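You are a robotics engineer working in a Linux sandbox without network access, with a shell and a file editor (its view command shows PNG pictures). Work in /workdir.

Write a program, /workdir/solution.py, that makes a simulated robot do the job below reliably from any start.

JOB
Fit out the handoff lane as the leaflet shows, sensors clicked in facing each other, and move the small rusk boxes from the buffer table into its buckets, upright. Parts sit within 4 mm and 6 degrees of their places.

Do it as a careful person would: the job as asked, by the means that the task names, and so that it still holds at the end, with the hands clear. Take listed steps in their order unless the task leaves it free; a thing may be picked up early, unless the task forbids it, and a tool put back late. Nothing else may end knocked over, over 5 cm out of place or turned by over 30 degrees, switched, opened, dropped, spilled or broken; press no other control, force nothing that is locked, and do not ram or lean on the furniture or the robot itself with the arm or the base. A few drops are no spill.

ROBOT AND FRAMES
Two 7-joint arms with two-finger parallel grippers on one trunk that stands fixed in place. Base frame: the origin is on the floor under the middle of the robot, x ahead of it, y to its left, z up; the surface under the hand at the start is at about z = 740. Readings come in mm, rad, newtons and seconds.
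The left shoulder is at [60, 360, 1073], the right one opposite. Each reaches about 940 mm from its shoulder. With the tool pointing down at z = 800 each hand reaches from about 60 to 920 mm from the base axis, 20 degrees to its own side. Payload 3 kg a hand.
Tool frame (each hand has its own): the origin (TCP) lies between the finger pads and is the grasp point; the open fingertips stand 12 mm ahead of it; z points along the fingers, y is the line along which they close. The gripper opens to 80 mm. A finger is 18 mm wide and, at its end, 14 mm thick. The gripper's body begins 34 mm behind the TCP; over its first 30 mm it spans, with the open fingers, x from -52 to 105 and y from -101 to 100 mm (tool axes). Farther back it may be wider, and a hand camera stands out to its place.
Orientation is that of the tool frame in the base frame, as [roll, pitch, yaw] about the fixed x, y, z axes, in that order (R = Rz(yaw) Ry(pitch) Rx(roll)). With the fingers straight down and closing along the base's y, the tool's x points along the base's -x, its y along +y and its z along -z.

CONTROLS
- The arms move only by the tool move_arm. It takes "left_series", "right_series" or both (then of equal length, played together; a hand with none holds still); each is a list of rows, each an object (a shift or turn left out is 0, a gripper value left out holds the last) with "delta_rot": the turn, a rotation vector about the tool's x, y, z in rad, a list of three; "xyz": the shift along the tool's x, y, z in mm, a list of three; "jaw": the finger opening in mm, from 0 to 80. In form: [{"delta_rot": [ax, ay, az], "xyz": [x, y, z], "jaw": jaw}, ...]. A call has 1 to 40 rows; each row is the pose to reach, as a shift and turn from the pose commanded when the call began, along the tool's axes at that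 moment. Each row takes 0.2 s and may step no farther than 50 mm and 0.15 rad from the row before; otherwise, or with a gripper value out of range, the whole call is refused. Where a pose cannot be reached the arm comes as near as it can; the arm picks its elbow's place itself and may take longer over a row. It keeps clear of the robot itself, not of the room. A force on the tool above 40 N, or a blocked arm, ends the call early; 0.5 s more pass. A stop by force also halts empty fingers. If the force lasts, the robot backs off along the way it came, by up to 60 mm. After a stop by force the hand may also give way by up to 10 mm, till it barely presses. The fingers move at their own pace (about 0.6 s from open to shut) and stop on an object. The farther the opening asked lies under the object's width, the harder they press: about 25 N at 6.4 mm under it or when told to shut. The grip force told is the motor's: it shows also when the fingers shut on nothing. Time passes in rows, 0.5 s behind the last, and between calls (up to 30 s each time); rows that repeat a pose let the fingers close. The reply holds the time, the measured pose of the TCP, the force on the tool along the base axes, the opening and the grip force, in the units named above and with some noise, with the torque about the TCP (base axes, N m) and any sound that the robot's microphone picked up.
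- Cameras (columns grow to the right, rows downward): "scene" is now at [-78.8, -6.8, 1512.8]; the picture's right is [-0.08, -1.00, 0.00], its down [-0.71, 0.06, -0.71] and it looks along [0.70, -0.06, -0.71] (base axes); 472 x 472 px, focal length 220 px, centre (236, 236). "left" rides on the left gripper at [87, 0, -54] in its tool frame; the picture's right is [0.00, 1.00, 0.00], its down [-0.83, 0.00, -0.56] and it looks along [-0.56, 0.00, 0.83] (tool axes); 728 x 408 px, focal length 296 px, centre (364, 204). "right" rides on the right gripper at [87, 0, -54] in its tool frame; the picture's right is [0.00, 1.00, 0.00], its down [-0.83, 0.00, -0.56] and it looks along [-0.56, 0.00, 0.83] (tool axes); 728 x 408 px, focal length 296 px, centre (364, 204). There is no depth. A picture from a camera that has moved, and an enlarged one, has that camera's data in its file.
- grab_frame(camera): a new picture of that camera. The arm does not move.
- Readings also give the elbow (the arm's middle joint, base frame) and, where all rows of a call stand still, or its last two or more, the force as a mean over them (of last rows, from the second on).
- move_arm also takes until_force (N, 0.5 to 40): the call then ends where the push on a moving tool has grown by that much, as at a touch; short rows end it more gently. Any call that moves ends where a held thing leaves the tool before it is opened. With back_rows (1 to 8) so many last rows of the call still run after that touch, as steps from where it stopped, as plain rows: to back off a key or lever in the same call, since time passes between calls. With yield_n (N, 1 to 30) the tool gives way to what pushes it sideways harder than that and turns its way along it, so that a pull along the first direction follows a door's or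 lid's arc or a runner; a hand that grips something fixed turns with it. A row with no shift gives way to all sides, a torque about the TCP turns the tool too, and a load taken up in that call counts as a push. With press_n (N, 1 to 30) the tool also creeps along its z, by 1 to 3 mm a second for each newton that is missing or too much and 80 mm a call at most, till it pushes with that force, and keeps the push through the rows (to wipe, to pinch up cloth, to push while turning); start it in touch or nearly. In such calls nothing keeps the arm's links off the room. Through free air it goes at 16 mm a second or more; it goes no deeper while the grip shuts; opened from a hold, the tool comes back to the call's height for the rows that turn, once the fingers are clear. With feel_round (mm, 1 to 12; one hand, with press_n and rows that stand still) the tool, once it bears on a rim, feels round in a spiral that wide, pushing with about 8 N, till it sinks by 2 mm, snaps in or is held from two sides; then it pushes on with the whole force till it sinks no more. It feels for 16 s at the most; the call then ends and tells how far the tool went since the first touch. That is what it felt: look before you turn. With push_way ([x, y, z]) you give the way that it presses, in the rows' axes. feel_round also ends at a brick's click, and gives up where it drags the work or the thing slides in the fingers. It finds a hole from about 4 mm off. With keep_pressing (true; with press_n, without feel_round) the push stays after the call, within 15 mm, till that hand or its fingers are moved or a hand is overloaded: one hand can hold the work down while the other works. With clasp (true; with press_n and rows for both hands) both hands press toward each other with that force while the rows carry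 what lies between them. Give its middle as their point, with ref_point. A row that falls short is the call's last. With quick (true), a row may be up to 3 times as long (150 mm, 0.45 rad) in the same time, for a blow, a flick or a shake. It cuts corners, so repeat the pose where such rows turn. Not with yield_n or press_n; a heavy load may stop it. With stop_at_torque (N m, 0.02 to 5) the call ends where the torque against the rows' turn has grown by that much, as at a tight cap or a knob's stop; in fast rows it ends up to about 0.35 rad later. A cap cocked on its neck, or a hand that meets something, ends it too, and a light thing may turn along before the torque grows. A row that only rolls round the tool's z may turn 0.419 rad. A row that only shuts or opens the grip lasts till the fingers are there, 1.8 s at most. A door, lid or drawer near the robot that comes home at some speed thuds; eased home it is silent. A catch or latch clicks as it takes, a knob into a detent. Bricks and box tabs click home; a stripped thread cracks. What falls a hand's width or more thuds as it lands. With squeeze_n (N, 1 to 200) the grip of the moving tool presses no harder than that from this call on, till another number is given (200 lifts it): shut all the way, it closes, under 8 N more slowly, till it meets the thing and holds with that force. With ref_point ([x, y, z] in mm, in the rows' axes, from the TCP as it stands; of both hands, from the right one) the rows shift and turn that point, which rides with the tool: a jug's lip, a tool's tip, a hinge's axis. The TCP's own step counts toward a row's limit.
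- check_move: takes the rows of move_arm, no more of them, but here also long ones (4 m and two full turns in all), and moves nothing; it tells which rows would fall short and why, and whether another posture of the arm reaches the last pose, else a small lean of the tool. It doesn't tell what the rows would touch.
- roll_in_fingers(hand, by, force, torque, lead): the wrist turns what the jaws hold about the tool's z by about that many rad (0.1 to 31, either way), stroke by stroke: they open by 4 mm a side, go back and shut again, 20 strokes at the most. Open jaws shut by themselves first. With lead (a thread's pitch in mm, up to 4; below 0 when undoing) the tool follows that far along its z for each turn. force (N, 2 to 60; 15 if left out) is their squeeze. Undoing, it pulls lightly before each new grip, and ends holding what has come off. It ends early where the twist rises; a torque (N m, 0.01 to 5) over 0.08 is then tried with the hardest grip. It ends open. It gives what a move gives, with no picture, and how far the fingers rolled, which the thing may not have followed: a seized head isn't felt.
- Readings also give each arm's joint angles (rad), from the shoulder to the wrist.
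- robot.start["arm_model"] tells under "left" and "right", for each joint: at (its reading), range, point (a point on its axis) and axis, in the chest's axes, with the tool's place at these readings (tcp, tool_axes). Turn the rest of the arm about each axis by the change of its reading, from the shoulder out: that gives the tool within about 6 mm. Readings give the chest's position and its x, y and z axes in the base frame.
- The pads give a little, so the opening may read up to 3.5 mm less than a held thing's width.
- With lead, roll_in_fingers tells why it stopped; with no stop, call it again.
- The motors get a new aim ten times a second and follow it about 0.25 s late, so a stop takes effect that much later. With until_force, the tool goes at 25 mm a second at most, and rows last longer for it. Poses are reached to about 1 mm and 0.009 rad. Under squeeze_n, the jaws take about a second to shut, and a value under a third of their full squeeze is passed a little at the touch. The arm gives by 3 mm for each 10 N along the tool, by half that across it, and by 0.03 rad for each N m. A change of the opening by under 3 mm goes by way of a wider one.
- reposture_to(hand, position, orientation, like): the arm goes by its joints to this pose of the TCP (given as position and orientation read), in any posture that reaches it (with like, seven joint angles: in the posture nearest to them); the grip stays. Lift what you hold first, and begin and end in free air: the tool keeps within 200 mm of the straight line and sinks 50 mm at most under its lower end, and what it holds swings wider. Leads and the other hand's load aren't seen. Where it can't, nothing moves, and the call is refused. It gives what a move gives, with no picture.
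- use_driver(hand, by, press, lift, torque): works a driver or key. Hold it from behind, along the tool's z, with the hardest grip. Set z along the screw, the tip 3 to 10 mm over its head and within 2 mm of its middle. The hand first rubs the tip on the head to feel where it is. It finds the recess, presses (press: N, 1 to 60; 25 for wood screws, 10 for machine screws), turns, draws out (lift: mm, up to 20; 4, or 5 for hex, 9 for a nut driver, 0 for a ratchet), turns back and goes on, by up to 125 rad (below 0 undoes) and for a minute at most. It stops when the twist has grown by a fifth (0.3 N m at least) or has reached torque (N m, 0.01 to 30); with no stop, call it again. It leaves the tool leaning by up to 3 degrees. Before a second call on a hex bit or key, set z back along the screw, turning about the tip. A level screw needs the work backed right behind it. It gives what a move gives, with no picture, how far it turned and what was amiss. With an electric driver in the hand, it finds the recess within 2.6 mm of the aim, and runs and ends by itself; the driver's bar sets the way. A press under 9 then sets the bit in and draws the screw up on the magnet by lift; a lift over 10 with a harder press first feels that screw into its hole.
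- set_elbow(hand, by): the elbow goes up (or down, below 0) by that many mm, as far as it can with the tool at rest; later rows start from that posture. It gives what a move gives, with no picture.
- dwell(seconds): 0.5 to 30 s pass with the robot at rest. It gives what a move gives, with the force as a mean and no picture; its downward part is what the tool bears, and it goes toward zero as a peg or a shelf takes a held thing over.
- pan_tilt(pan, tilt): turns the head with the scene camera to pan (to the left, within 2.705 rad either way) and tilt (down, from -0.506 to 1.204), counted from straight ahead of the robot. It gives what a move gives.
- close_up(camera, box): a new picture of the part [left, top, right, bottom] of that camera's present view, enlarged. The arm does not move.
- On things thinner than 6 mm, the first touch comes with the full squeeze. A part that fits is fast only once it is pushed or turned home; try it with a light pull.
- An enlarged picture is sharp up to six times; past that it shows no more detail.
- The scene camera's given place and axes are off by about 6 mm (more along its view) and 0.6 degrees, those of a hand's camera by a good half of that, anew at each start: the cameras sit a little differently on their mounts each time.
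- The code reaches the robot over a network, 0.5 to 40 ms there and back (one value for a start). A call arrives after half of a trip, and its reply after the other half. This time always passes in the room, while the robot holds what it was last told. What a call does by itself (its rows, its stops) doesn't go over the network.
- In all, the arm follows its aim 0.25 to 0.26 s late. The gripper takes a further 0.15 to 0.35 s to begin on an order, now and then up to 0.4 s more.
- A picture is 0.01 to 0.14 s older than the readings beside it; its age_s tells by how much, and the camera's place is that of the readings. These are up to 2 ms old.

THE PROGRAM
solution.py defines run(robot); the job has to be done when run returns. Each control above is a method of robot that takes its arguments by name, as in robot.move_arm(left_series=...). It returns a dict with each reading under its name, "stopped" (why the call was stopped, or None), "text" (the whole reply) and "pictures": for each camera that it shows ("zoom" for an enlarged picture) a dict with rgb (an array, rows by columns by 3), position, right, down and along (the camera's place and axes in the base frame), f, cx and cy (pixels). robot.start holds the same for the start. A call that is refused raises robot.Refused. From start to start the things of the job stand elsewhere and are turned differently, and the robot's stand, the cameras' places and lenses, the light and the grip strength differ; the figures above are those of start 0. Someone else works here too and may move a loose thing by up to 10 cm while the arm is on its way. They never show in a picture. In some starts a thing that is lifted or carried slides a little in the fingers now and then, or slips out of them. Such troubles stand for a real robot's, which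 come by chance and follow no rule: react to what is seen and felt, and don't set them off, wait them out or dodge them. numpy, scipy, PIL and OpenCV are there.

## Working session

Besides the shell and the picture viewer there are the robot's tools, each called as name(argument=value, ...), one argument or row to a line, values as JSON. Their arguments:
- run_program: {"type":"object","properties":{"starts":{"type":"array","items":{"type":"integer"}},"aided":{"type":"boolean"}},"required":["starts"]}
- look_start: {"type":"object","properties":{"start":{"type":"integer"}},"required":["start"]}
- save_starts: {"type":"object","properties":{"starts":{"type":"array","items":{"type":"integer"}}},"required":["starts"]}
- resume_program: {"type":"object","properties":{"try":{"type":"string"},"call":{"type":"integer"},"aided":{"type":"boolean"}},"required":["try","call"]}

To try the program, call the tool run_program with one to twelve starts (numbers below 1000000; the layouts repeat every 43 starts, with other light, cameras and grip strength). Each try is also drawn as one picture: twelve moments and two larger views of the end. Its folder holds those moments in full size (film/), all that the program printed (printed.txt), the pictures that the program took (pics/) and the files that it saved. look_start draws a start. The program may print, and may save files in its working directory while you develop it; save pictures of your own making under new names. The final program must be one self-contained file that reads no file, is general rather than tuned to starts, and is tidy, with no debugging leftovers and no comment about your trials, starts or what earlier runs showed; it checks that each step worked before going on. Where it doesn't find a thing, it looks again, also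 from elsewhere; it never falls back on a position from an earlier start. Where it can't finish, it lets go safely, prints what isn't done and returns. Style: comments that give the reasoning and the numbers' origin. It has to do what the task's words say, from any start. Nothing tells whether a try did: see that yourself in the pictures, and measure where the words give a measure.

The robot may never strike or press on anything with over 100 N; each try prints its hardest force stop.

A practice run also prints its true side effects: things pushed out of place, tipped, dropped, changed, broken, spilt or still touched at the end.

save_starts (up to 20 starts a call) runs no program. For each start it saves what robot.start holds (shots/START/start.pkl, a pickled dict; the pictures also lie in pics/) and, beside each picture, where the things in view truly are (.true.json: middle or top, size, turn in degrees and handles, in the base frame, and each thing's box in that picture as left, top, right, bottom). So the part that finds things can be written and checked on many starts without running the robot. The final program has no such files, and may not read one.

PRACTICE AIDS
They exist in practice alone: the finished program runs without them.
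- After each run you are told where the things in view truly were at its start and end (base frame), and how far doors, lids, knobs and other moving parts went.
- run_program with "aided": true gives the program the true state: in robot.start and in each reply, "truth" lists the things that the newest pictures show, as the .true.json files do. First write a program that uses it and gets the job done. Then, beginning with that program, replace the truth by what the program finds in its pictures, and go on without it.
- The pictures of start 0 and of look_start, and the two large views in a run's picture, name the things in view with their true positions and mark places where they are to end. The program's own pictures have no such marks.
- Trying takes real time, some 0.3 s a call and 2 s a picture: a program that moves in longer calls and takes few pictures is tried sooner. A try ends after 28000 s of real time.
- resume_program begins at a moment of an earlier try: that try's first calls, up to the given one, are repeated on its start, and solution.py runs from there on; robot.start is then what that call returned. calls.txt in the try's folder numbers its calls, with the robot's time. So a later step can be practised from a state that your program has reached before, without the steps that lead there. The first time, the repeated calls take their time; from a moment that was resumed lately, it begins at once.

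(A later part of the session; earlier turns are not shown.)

run_program(
  starts=[12,13,14,15,16,17,18,19,20,21],
)

```text
start 12: the program ran to its end; ended at 660 s after 329 calls; force stops 0; side effects: none; picture: runs/040_start12/film.png
truly, at the start (base frame, mm): lane bucket middle [550.0, -332.0, 756.0], turned 92.0 degrees; lane bucket middle [665.0, -379.0, 756.0], turned 74.0 degrees; lane bucket middle [768.0, -320.0, 756.0], turned -89.0 degrees; lane bucket middle [868.0, -312.0, 756.0], turned -89.0 degrees; guide rail middle [553.0, -210.0, 750.0], turned -99.0 degrees; guide rail middle [627.0, -521.0, 750.0], turned -73.0 degrees; small rusk box middle [838.0, 275.0, 817.0], turned -122.0 degrees; small rusk box middle [578.0, 325.0, 817.0], turned -94.0 degrees; small rusk box middle [652.0, 330.0, 817.0], turned -92.0 degrees; small rusk box middle [663.0, 178.0, 817.0], turned -86.0 degrees; small rusk box middle [837.0, 361.0, 817.0], turned -167.0 degrees; small rusk box middle [777.0, 167.0, 817.0], turned -89.0 degrees; small rusk box middle [663.0, 259.0, 817.0], turned -12.0 degrees; small rusk box middle [760.0, 253.0, 817.0], turned -82.0 degrees; small rusk box middle [589.0, 261.0, 817.0], turned -92.0 degrees; small rusk box middle [735.0, 335.0, 817.0], turned 74.0 degrees
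truly, at the end (base frame, mm): lane bucket middle [598.0, -50.0, 796.0], turned -90.0 degrees; lane bucket middle [832.0, -50.0, 796.0], turned -90.0 degrees; lane bucket middle [755.0, -50.0, 796.0], turned -90.0 degrees; lane bucket middle [676.0, -50.0, 796.0], turned -90.0 degrees; guide rail middle [715.0, 37.0, 824.0], turned -90.0 degrees; guide rail middle [715.0, -137.0, 824.0], turned -90.0 degrees; small rusk box middle [838.0, 275.0, 817.0], turned -122.0 degrees; small rusk box middle [578.0, 325.0, 817.0], turned -94.0 degrees; small rusk box middle [652.0, 330.0, 817.0], turned -92.0 degrees; small rusk box middle [426.0, 170.0, 777.0], turned -45.0 degrees; small rusk box middle [837.0, 361.0, 817.0], turned -167.0 degrees; small rusk box middle [777.0, 167.0, 817.0], turned -89.0 degrees; small rusk box middle [663.0, 259.0, 817.0], turned -12.0 degrees; small rusk box middle [760.0, 253.0, 817.0], turned -82.0 degrees; small rusk box middle [589.0, 261.0, 817.0], turned -92.0 degrees; small rusk box middle [735.0, 335.0, 817.0], turned 74.0 degrees
Setback: no grip takes the eye to its place
Setback: no grip takes the eye to its place
Setback: no grip takes the eye to its place
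Setback: no grip takes the eye to its place
Setback: no grip takes the eye to its place
Setback: no grip takes the eye to its place
Not done: eye, reflector, right box of row 1, left box of row 1, middle box of row 1, right box of row 2, left box of row 2, middle box of row 2, right box of row 3, left box of row 3, middle box of row 3, right box of row 4, left box of row 4, middle box of row 4

start 13: the program ran to its end; ended at 1073 s after 603 calls; force stops 0; side effects: none; picture: runs/040_start13/film.png
truly, at the start (base frame, mm): lane bucket middle [408.0, -249.0, 756.0], turned 24.0 degrees; lane bucket middle [592.0, -279.0, 756.0], turned -77.0 degrees; lane bucket middle [726.0, -267.0, 756.0], turned -102.0 degrees; lane bucket middle [751.0, -139.0, 756.0], turned 172.0 degrees; guide rail middle [655.0, -379.0, 750.0], turned -89.0 degrees; guide rail middle [556.0, -449.0, 750.0], turned 82.0 degrees; small rusk box middle [801.0, 293.0, 817.0], turned -83.0 degrees; small rusk box middle [529.0, 391.0, 817.0], turned -95.0 degrees; small rusk box middle [628.0, 363.0, 817.0], turned 40.0 degrees; small rusk box middle [642.0, 218.0, 817.0], turned -95.0 degrees; small rusk box middle [773.0, 377.0, 817.0], turned 84.0 degrees; small rusk box middle [716.0, 229.0, 817.0], turned -108.0 degrees; small rusk box middle [640.0, 286.0, 817.0], turned -69.0 degrees; small rusk box middle [723.0, 304.0, 817.0], turned -100.0 degrees; small rusk box middle [555.0, 331.0, 817.0], turned -84.0 degrees; small rusk box middle [701.0, 365.0, 817.0], turned -88.0 degrees
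truly, at the end (base frame, mm): lane bucket middle [782.0, 0.0, 796.0], turned -90.0 degrees; lane bucket middle [626.0, 0.0, 796.0], turned 90.0 degrees; lane bucket middle [704.0, 0.0, 796.0], turned -90.0 degrees; lane bucket middle [548.0, 0.0, 796.0], turned 90.0 degrees; guide rail middle [665.0, 87.0, 824.0], turned -90.0 degrees; guide rail middle [665.0, -87.0, 824.0], turned 90.0 degrees; small rusk box middle [626.0, 0.0, 828.0], turned -90.0 degrees; small rusk box middle [547.0, 1.0, 828.0], turned 90.0 degrees; small rusk box middle [625.0, 42.0, 828.0], turned 90.0 degrees; small rusk box middle [782.0, -41.0, 828.0], turned 90.0 degrees; small rusk box middle [704.0, -41.0, 828.0], turned 90.0 degrees; small rusk box middle [704.0, 42.0, 828.0], turned -90.0 degrees; small rusk box middle [705.0, -1.0, 828.0], turned -90.0 degrees; small rusk box middle [626.0, -41.0, 828.0], turned -90.0 degrees; small rusk box middle [548.0, 42.0, 828.0], turned -90.0 degrees; small rusk box middle [781.0, 42.0, 828.0], turned -90.0 degrees
Setback: the eye has slipped out
Setback: the eye does not go in
The lane is fitted out and filled.

start 14: the program ran to its end; ended at 861 s after 509 calls; force stops 0; side effects: none; picture: runs/040_start14/film.png
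truly, at the start (base frame, mm): lane bucket middle [495.0, -191.0, 756.0], turned -104.0 degrees; lane bucket middle [607.0, -329.0, 756.0], turned -108.0 degrees; lane bucket middle [778.0, -273.0, 756.0], turned -93.0 degrees; lane bucket middle [886.0, -284.0, 756.0], turned -85.0 degrees; guide rail middle [689.0, -438.0, 750.0], turned -88.0 degrees; guide rail middle [694.0, -589.0, 750.0], turned 37.0 degrees; small rusk box middle [841.0, 288.0, 817.0], turned 179.0 degrees; small rusk box middle [595.0, 322.0, 817.0], turned -94.0 degrees; small rusk box middle [680.0, 344.0, 817.0], turned -98.0 degrees; small rusk box middle [673.0, 193.0, 817.0], turned -123.0 degrees; small rusk box middle [823.0, 361.0, 817.0], turned -167.0 degrees; small rusk box middle [757.0, 190.0, 817.0], turned -58.0 degrees; small rusk box middle [678.0, 266.0, 817.0], turned 70.0 degrees; small rusk box middle [759.0, 276.0, 817.0], turned -111.0 degrees; small rusk box middle [587.0, 262.0, 817.0], turned -92.0 degrees; small rusk box middle [756.0, 342.0, 817.0], turned -87.0 degrees
truly, at the end (base frame, mm): lane bucket middle [676.0, -50.0, 796.0], turned -90.0 degrees; lane bucket middle [832.0, -49.0, 796.0], turned 90.0 degrees; lane bucket middle [754.0, -49.0, 796.0], turned -90.0 degrees; lane bucket middle [598.0, -49.0, 796.0], turned 90.0 degrees; guide rail middle [715.0, -137.0, 824.0], turned 90.0 degrees; guide rail middle [715.0, 37.0, 824.0], turned -90.0 degrees; small rusk box middle [755.0, -91.0, 828.0], turned -90.0 degrees; small rusk box middle [598.0, -50.0, 828.0], turned -90.0 degrees; small rusk box middle [598.0, -90.0, 828.0], turned -90.0 degrees; small rusk box middle [832.0, -90.0, 828.0], turned 90.0 degrees; small rusk box middle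 [677.0, -50.0, 828.0], turned 90.0 degrees; small rusk box middle [755.0, -8.0, 828.0], turned -90.0 degrees; small rusk box middle [675.0, -91.0, 828.0], turned 90.0 degrees; small rusk box middle [755.0, -49.0, 828.0], turned -90.0 degrees; small rusk box middle [598.0, -8.0, 828.0], turned -90.0 degrees; small rusk box middle [676.0, -9.0, 828.0], turned -90.0 degrees
Setback: the rail has slipped out
The lane is fitted out and filled.

start 15: the program ran to its end; ended at 1218 s after 674 calls; force stops 0; side effects: none; picture: runs/040_start15/film.png
truly, at the start (base frame, mm): lane bucket middle [429.0, -124.0, 756.0], turned -172.0 degrees; lane bucket middle [518.0, -240.0, 756.0], turned -148.0 degrees; lane bucket middle [655.0, -223.0, 756.0], turned -108.0 degrees; lane bucket middle [762.0, -214.0, 756.0], turned -77.0 degrees; guide rail middle [549.0, -330.0, 750.0], turned 93.0 degrees; guide rail middle [605.0, -469.0, 750.0], turned 86.0 degrees; small rusk box middle [784.0, 380.0, 817.0], turned 163.0 degrees; small rusk box middle [528.0, 438.0, 817.0], turned -93.0 degrees; small rusk box middle [604.0, 473.0, 817.0], turned -121.0 degrees; small rusk box middle [632.0, 274.0, 817.0], turned -102.0 degrees; small rusk box middle [788.0, 444.0, 817.0], turned -93.0 degrees; small rusk box middle [712.0, 299.0, 817.0], turned -85.0 degrees; small rusk box middle [617.0, 378.0, 817.0], turned -82.0 degrees; small rusk box middle [707.0, 371.0, 817.0], turned 171.0 degrees; small rusk box middle [543.0, 340.0, 817.0], turned -82.0 degrees; small rusk box middle [697.0, 449.0, 817.0], turned -165.0 degrees
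truly, at the end (base frame, mm): lane bucket middle [626.0, 50.0, 796.0], turned -90.0 degrees; lane bucket middle [548.0, 50.0, 796.0], turned 90.0 degrees; lane bucket middle [782.0, 50.0, 796.0], turned 90.0 degrees; lane bucket middle [704.0, 50.0, 796.0], turned -90.0 degrees; guide rail middle [665.0, -37.0, 824.0], turned 90.0 degrees; guide rail middle [665.0, 136.0, 824.0], turned 90.0 degrees; small rusk box middle [549.0, 91.0, 828.0], turned -90.0 degrees; small rusk box middle [626.0, 9.0, 828.0], turned -90.0 degrees; small rusk box middle [627.0, 91.0, 828.0], turned -90.0 degrees; small rusk box middle [783.0, 91.0, 828.0], turned 90.0 degrees; small rusk box middle [783.0, 50.0, 828.0], turned -90.0 degrees; small rusk box middle [705.0, 50.0, 828.0], turned -90.0 degrees; small rusk box middle [547.0, 50.0, 828.0], turned -90.0 degrees; small rusk box middle [703.0, 92.0, 828.0], turned 90.0 degrees; small rusk box middle [626.0, 50.0, 828.0], turned -90.0 degrees; small rusk box middle [783.0, 9.0, 828.0], turned -90.0 degrees
Setback: a part is not where it was
Setback: the bucket has slipped out
Setback: the right arm fell short (stopped in row 2 (right hand): the held thing left the tool; the commanded pose is now the measured one)
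No spare spot reached: the reflector has slipped out
Setback: the blue box has slipped out
Setback: the red box has slipped out
The lane is fitted out and filled.

start 16: the program ran to its end; ended at 988 s after 569 calls; force stops 0; side effects: none; picture: runs/040_start16/film.png
truly, at the start (base frame, mm): lane bucket middle [465.0, -208.0, 756.0], turned -131.0 degrees; lane bucket middle [657.0, -186.0, 756.0], turned 57.0 degrees; lane bucket middle [781.0, -199.0, 756.0], turned -84.0 degrees; lane bucket middle [877.0, -274.0, 756.0], turned -98.0 degrees; guide rail middle [602.0, -400.0, 750.0], turned -88.0 degrees; guide rail middle [545.0, -506.0, 750.0], turned -90.0 degrees; small rusk box middle [838.0, 327.0, 817.0], turned -111.0 degrees; small rusk box middle [589.0, 383.0, 817.0], turned -105.0 degrees; small rusk box middle [686.0, 381.0, 817.0], turned -69.0 degrees; small rusk box middle [653.0, 221.0, 817.0], turned -92.0 degrees; small rusk box middle [854.0, 401.0, 817.0], turned -171.0 degrees; small rusk box middle [755.0, 230.0, 817.0], turned -96.0 degrees; small rusk box middle [684.0, 311.0, 817.0], turned -180.0 degrees; small rusk box middle [762.0, 296.0, 817.0], turned -95.0 degrees; small rusk box middle [611.0, 303.0, 817.0], turned 173.0 degrees; small rusk box middle [784.0, 402.0, 817.0], turned -86.0 degrees
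truly, at the end (base frame, mm): lane bucket middle [832.0, 0.0, 796.0], turned 90.0 degrees; lane bucket middle [598.0, 0.0, 796.0], turned 90.0 degrees; lane bucket middle [754.0, 0.0, 796.0], turned -90.0 degrees; lane bucket middle [676.0, 0.0, 796.0], turned -90.0 degrees; guide rail middle [715.0, 87.0, 824.0], turned 90.0 degrees; guide rail middle [715.0, -87.0, 824.0], turned -90.0 degrees; small rusk box middle [677.0, 1.0, 828.0], turned 90.0 degrees; small rusk box middle [754.0, 42.0, 828.0], turned 90.0 degrees; small rusk box middle [598.0, -41.0, 828.0], turned -90.0 degrees; small rusk box middle [832.0, -41.0, 828.0], turned -90.0 degrees; small rusk box middle [598.0, 42.0, 828.0], turned -90.0 degrees; small rusk box middle [754.0, 0.0, 828.0], turned -90.0 degrees; small rusk box middle [598.0, 0.0, 828.0], turned 90.0 degrees; small rusk box middle [675.0, -41.0, 828.0], turned -90.0 degrees; small rusk box middle [754.0, -41.0, 828.0], turned 90.0 degrees; small rusk box middle [676.0, 42.0, 828.0], turned -90.0 degrees
Setback: the blue box has slipped out
Setback: the yellow box has slipped out
Setback: the yellow box has slid too far in the fingers
No spare spot reached: the yellow box has slipped out
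The lane is fitted out and filled.

start 17: the program ran to its end; ended at 850 s after 490 calls; force stops 0; side effects: none; picture: runs/040_start17/film.png
truly, at the start (base frame, mm): lane bucket middle [541.0, -238.0, 756.0], turned 90.0 degrees; lane bucket middle [668.0, -298.0, 756.0], turned 80.0 degrees; lane bucket middle [767.0, -282.0, 756.0], turned -97.0 degrees; lane bucket middle [856.0, -286.0, 756.0], turned -91.0 degrees; guide rail middle [591.0, -419.0, 750.0], turned -81.0 degrees; guide rail middle [627.0, -573.0, 750.0], turned 111.0 degrees; small rusk box middle [831.0, 245.0, 817.0], turned -81.0 degrees; small rusk box middle [592.0, 344.0, 817.0], turned -93.0 degrees; small rusk box middle [684.0, 349.0, 817.0], turned -102.0 degrees; small rusk box middle [676.0, 182.0, 817.0], turned -59.0 degrees; small rusk box middle [847.0, 325.0, 817.0], turned 65.0 degrees; small rusk box middle [754.0, 176.0, 817.0], turned -75.0 degrees; small rusk box middle [683.0, 257.0, 817.0], turned 179.0 degrees; small rusk box middle [750.0, 252.0, 817.0], turned -94.0 degrees; small rusk box middle [604.0, 266.0, 817.0], turned 137.0 degrees; small rusk box middle [759.0, 320.0, 817.0], turned 78.0 degrees
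truly, at the end (base frame, mm): lane bucket middle [754.0, -50.0, 796.0], turned 90.0 degrees; lane bucket middle [832.0, -50.0, 796.0], turned -90.0 degrees; lane bucket middle [676.0, -50.0, 796.0], turned -90.0 degrees; lane bucket middle [598.0, -50.0, 796.0], turned -90.0 degrees; guide rail middle [715.0, -137.0, 824.0], turned -90.0 degrees; guide rail middle [715.0, 37.0, 824.0], turned 90.0 degrees; small rusk box middle [677.0, -50.0, 828.0], turned -90.0 degrees; small rusk box middle [753.0, -9.0, 828.0], turned -90.0 degrees; small rusk box middle [675.0, -8.0, 828.0], turned -90.0 degrees; small rusk box middle [833.0, -91.0, 828.0], turned -90.0 degrees; small rusk box middle [755.0, -91.0, 828.0], turned 90.0 degrees; small rusk box middle [754.0, -51.0, 828.0], turned -90.0 degrees; small rusk box middle [676.0, -91.0, 828.0], turned 90.0 degrees; small rusk box middle [598.0, -51.0, 828.0], turned -90.0 degrees; small rusk box middle [599.0, -9.0, 828.0], turned 90.0 degrees; small rusk box middle [599.0, -92.0, 828.0], turned -90.0 degrees
Setback: a part is not where it was
The lane is fitted out and filled.

start 18: the program ran to its end; ended at 981 s after 553 calls; force stops 0; side effects: none; picture: runs/040_start18/film.png
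truly, at the start (base frame, mm): lane bucket middle [414.0, -143.0, 756.0], turned 166.0 degrees; lane bucket middle [585.0, -223.0, 756.0], turned -83.0 degrees; lane bucket middle [676.0, -211.0, 756.0], turned -86.0 degrees; lane bucket middle [777.0, -261.0, 756.0], turned -68.0 degrees; guide rail middle [559.0, -347.0, 750.0], turned -90.0 degrees; guide rail middle [548.0, -423.0, 750.0], turned -97.0 degrees; small rusk box middle [789.0, 310.0, 817.0], turned -87.0 degrees; small rusk box middle [532.0, 397.0, 817.0], turned -83.0 degrees; small rusk box middle [631.0, 400.0, 817.0], turned -92.0 degrees; small rusk box middle [619.0, 236.0, 817.0], turned -89.0 degrees; small rusk box middle [792.0, 375.0, 817.0], turned -87.0 degrees; small rusk box middle [707.0, 234.0, 817.0], turned 27.0 degrees; small rusk box middle [639.0, 330.0, 817.0], turned 116.0 degrees; small rusk box middle [721.0, 328.0, 817.0], turned -109.0 degrees; small rusk box middle [551.0, 322.0, 817.0], turned -89.0 degrees; small rusk box middle [708.0, 410.0, 817.0], turned -69.0 degrees
truly, at the end (base frame, mm): lane bucket middle [704.0, 1.0, 796.0], turned 90.0 degrees; lane bucket middle [548.0, 1.0, 796.0], turned 90.0 degrees; lane bucket middle [626.0, 0.0, 796.0], turned 90.0 degrees; lane bucket middle [782.0, 1.0, 796.0], turned -90.0 degrees; guide rail middle [665.0, 88.0, 824.0], turned 90.0 degrees; guide rail middle [665.0, -87.0, 824.0], turned -90.0 degrees; small rusk box middle [627.0, 0.0, 828.0], turned -90.0 degrees; small rusk box middle [627.0, -41.0, 828.0], turned -90.0 degrees; small rusk box middle [548.0, -40.0, 828.0], turned -90.0 degrees; small rusk box middle [783.0, -40.0, 828.0], turned -90.0 degrees; small rusk box middle [548.0, 42.0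, 828.0], turned -90.0 degrees; small rusk box middle [703.0, 0.0, 828.0], turned -90.0 degrees; small rusk box middle [548.0, 0.0, 828.0], turned 90.0 degrees; small rusk box middle [704.0, 42.0, 828.0], turned -90.0 degrees; small rusk box middle [705.0, -40.0, 828.0], turned 90.0 degrees; small rusk box middle [781.0, 42.0, 828.0], turned 90.0 degrees
Setback: the fingers did not close on the bucket
Setback: the eye is not in the fingers as it was
The lane is fitted out and filled.

start 19: the program ran to its end; ended at 884 s after 515 calls; force stops 0; side effects: none; picture: runs/040_start19/film.png
truly, at the start (base frame, mm): lane bucket middle [609.0, -179.0, 756.0], turned -89.0 degrees; lane bucket middle [683.0, -234.0, 756.0], turned -90.0 degrees; lane bucket middle [811.0, -180.0, 756.0], turned -77.0 degrees; lane bucket middle [742.0, -431.0, 756.0], turned 93.0 degrees; guide rail middle [695.0, -326.0, 750.0], turned -91.0 degrees; guide rail middle [478.0, -209.0, 750.0], turned 18.0 degrees; small rusk box middle [834.0, 344.0, 817.0], turned -81.0 degrees; small rusk box middle [565.0, 480.0, 817.0], turned 38.0 degrees; small rusk box middle [654.0, 471.0, 817.0], turned -56.0 degrees; small rusk box middle [651.0, 285.0, 817.0], turned 179.0 degrees; small rusk box middle [849.0, 413.0, 817.0], turned 136.0 degrees; small rusk box middle [760.0, 263.0, 817.0], turned -127.0 degrees; small rusk box middle [659.0, 347.0, 817.0], turned -95.0 degrees; small rusk box middle [730.0, 352.0, 817.0], turned -75.0 degrees; small rusk box middle [592.0, 375.0, 817.0], turned -89.0 degrees; small rusk box middle [753.0, 429.0, 817.0], turned -35.0 degrees
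truly, at the end (base frame, mm): lane bucket middle [598.0, 50.0, 796.0], turned -90.0 degrees; lane bucket middle [832.0, 50.0, 796.0], turned -90.0 degrees; lane bucket middle [754.0, 50.0, 796.0], turned -90.0 degrees; lane bucket middle [676.0, 51.0, 796.0], turned -90.0 degrees; guide rail middle [715.0, -37.0, 824.0], turned -90.0 degrees; guide rail middle [715.0, 138.0, 824.0], turned 90.0 degrees; small rusk box middle [676.0, 51.0, 828.0], turned -90.0 degrees; small rusk box middle [677.0, 9.0, 828.0], turned 90.0 degrees; small rusk box middle [832.0, 9.0, 828.0], turned 90.0 degrees; small rusk box middle [677.0, 92.0, 828.0], turned -90.0 degrees; small rusk box middle [833.0, 50.0, 828.0], turned 90.0 degrees; small rusk box middle [753.0, 50.0, 828.0], turned 90.0 degrees; small rusk box middle [598.0, 50.0, 828.0], turned -90.0 degrees; small rusk box middle [754.0, 91.0, 828.0], turned -90.0 degrees; small rusk box middle [598.0, 92.0, 828.0], turned -90.0 degrees; small rusk box middle [831.0, 91.0, 828.0], turned -90.0 degrees
Setback: the yellow box has slipped out
The lane is fitted out and filled.

start 20: the program ran to its end; ended at 987 s after 560 calls; force stops 0; side effects: none; picture: runs/040_start20/film.png
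truly, at the start (base frame, mm): lane bucket middle [376.0, -126.0, 756.0], turned -2.0 degrees; lane bucket middle [596.0, -221.0, 756.0], turned -114.0 degrees; lane bucket middle [710.0, -225.0, 756.0], turned -95.0 degrees; lane bucket middle [800.0, -275.0, 756.0], turned -91.0 degrees; guide rail middle [619.0, -318.0, 750.0], turned -90.0 degrees; guide rail middle [686.0, -546.0, 750.0], turned 9.0 degrees; small rusk box middle [797.0, 295.0, 817.0], turned -92.0 degrees; small rusk box middle [531.0, 384.0, 817.0], turned -92.0 degrees; small rusk box middle [639.0, 394.0, 817.0], turned -96.0 degrees; small rusk box middle [612.0, 199.0, 817.0], turned 169.0 degrees; small rusk box middle [778.0, 375.0, 817.0], turned 180.0 degrees; small rusk box middle [695.0, 245.0, 817.0], turned -99.0 degrees; small rusk box middle [621.0, 320.0, 817.0], turned -158.0 degrees; small rusk box middle [690.0, 334.0, 817.0], turned -86.0 degrees; small rusk box middle [549.0, 282.0, 817.0], turned -86.0 degrees; small rusk box middle [710.0, 399.0, 817.0], turned -93.0 degrees
truly, at the end (base frame, mm): lane bucket middle [548.0, 0.0, 796.0], turned -90.0 degrees; lane bucket middle [782.0, 1.0, 796.0], turned 90.0 degrees; lane bucket middle [704.0, 1.0, 796.0], turned -90.0 degrees; lane bucket middle [626.0, 1.0, 796.0], turned -90.0 degrees; guide rail middle [665.0, -86.0, 824.0], turned -90.0 degrees; guide rail middle [665.0, 88.0, 824.0], turned -90.0 degrees; small rusk box middle [625.0, 0.0, 828.0], turned -90.0 degrees; small rusk box middle [626.0, -40.0, 828.0], turned -90.0 degrees; small rusk box middle [782.0, 42.0, 828.0], turned 90.0 degrees; small rusk box middle [782.0, -41.0, 828.0], turned -90.0 degrees; small rusk box middle [548.0, 42.0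, 828.0], turned -90.0 degrees; small rusk box middle [703.0, 42.0, 828.0], turned -90.0 degrees; small rusk box middle [705.0, 0.0, 828.0], turned 90.0 degrees; small rusk box middle [547.0, 0.0, 828.0], turned -90.0 degrees; small rusk box middle [704.0, -40.0, 828.0], turned 90.0 degrees; small rusk box middle [548.0, -41.0, 828.0], turned -90.0 degrees
Setback: a part is not where it was
The lane is fitted out and filled.

start 21: the program ran to its end; ended at 1100 s after 548 calls; force stops 0; side effects: none; picture: runs/040_start21/film.png
truly, at the start (base frame, mm): lane bucket middle [520.0, -279.0, 756.0], turned -143.0 degrees; lane bucket middle [649.0, -186.0, 756.0], turned 87.0 degrees; lane bucket middle [410.0, -53.0, 756.0], turned -75.0 degrees; lane bucket middle [798.0, -270.0, 756.0], turned -127.0 degrees; guide rail middle [649.0, -387.0, 750.0], turned -86.0 degrees; guide rail middle [704.0, -458.0, 750.0], turned -101.0 degrees; small rusk box middle [784.0, 328.0, 817.0], turned -89.0 degrees; small rusk box middle [527.0, 387.0, 817.0], turned -95.0 degrees; small rusk box middle [635.0, 374.0, 817.0], turned 89.0 degrees; small rusk box middle [638.0, 241.0, 817.0], turned -97.0 degrees; small rusk box middle [816.0, 396.0, 817.0], turned -174.0 degrees; small rusk box middle [720.0, 245.0, 817.0], turned 68.0 degrees; small rusk box middle [625.0, 312.0, 817.0], turned -102.0 degrees; small rusk box middle [705.0, 325.0, 817.0], turned -88.0 degrees; small rusk box middle [545.0, 299.0, 817.0], turned -72.0 degrees; small rusk box middle [729.0, 389.0, 817.0], turned -84.0 degrees
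truly, at the end (base frame, mm): lane bucket middle [626.0, 1.0, 796.0], turned -90.0 degrees; lane bucket middle [548.0, 0.0, 796.0], turned 90.0 degrees; lane bucket middle [782.0, 0.0, 796.0], turned 90.0 degrees; lane bucket middle [704.0, 0.0, 796.0], turned -90.0 degrees; guide rail middle [665.0, 87.0, 824.0], turned -90.0 degrees; guide rail middle [665.0, -87.0, 824.0], turned -90.0 degrees; small rusk box middle [784.0, 328.0, 817.0], turned -89.0 degrees; small rusk box middle [527.0, 387.0, 817.0], turned -95.0 degrees; small rusk box middle [635.0, 374.0, 817.0], turned 89.0 degrees; small rusk box middle [638.0, 241.0, 817.0], turned -97.0 degrees; small rusk box middle [816.0, 396.0, 817.0], turned -174.0 degrees; small rusk box middle [720.0, 245.0, 817.0], turned 68.0 degrees; small rusk box middle [625.0, 312.0, 817.0], turned -102.0 degrees; small rusk box middle [705.0, 325.0, 817.0], turned -88.0 degrees; small rusk box middle [545.0, 299.0, 817.0], turned -72.0 degrees; small rusk box middle [729.0, 389.0, 817.0], turned -84.0 degrees
Setback: the rail has slipped out
Setback: the yellow box has slipped out
Setback: the fingers did not close on the yellow box
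Setback: a part is not where it was
Setback: a part is not where it was
Setback: the fingers did not close on the yellow box
Setback: the fingers did not close on the yellow box
Setback: the fingers did not close on the yellow box
Setback: a part is not where it was
Setback: the fingers did not close on the yellow box
Setback: the fingers did not close on the yellow box
Not done: right box of row 1, left box of row 1, middle box of row 1, right box of row 2, left box of row 2, middle box of row 2, right box of row 3, left box of row 3, middle box of row 3, right box of row 4, left box of row 4, middle box of row 4
```

```bash
cd /workdir; ls; ls runs | tail -30; wc -l src/*.py; cat dev/tr.sh; cat dev/build.py
```

```text
clean_v1.py
dev
pics
runs
shots
solution.py
src
src_v16
src_v18
src_v19
src_v20
src_v21
src_v22
src_v23
start0
038_start602
038_start603
038_start604
038_start605
038_start606
038_start607
038_start608
038_start609
038_start610
038_start611
038_start612
038_start613
039_start645
039_start647
039_start648
039_start650
039_start652
039_start653
039_start655
039_start656
040_start12
040_start13
040_start14
040_start15
040_start16
040_start17
040_start18
040_start19
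040_start20
040_start21
   154 src/a_geometry.py
   252 src/b_models.py
   365 src/c_vision.py
   220 src/d_arm.py
   159 src/e_cell.py
   298 src/f_survey.py
   233 src/g_plan.py
   209 src/h_handle.py
    91 src/i_job.py
  1981 total
#!/bin/bash
# tr.sh run [from-line-pattern]: short trace
grep -E '==|Setback|CHAOS|\?\?|Giving|Traceback|Error|review lost' runs/$1/trace.txt | sed -E 's/ +/ /g; s/\.00//g; s/\[ /[/g' | cut -c1-${2:-150}
"""build.py [--resume run call] [tail files...] : src/*.py (+ dev tails) -> solution.py"""
import sys,glob,pickle,base64,zlib
txt=''.join(open(f).read() for f in sorted(glob.glob('/workdir/src/*.py')))
open('/workdir/dev/sol.py','w').write(txt)
args=sys.argv[1:]; snap=None
if args[:1]==['--resume']:
    run,call=args[1],int(args[2]); args=args[3:]
    snaps=pickle.load(open(f'/workdir/runs/{run}/snaps.pkl','rb'))
    k=max(c for c in snaps if c<=call); print('snapshot of call',k)
    snap=dict(snaps[k]); snap['start']=pickle.load(open(f'/workdir/runs/{run}/log.pkl','rb'))[0][2]; snap['call']=call
if args: txt+='\n\n_SNAP=%r\n'%(base64.b64encode(zlib.compress(pickle.dumps(snap))).decode() if snap else None)
for t in args: txt+='\n\n'+open(t).read()
open('/workdir/solution.py','w').write(txt)
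```

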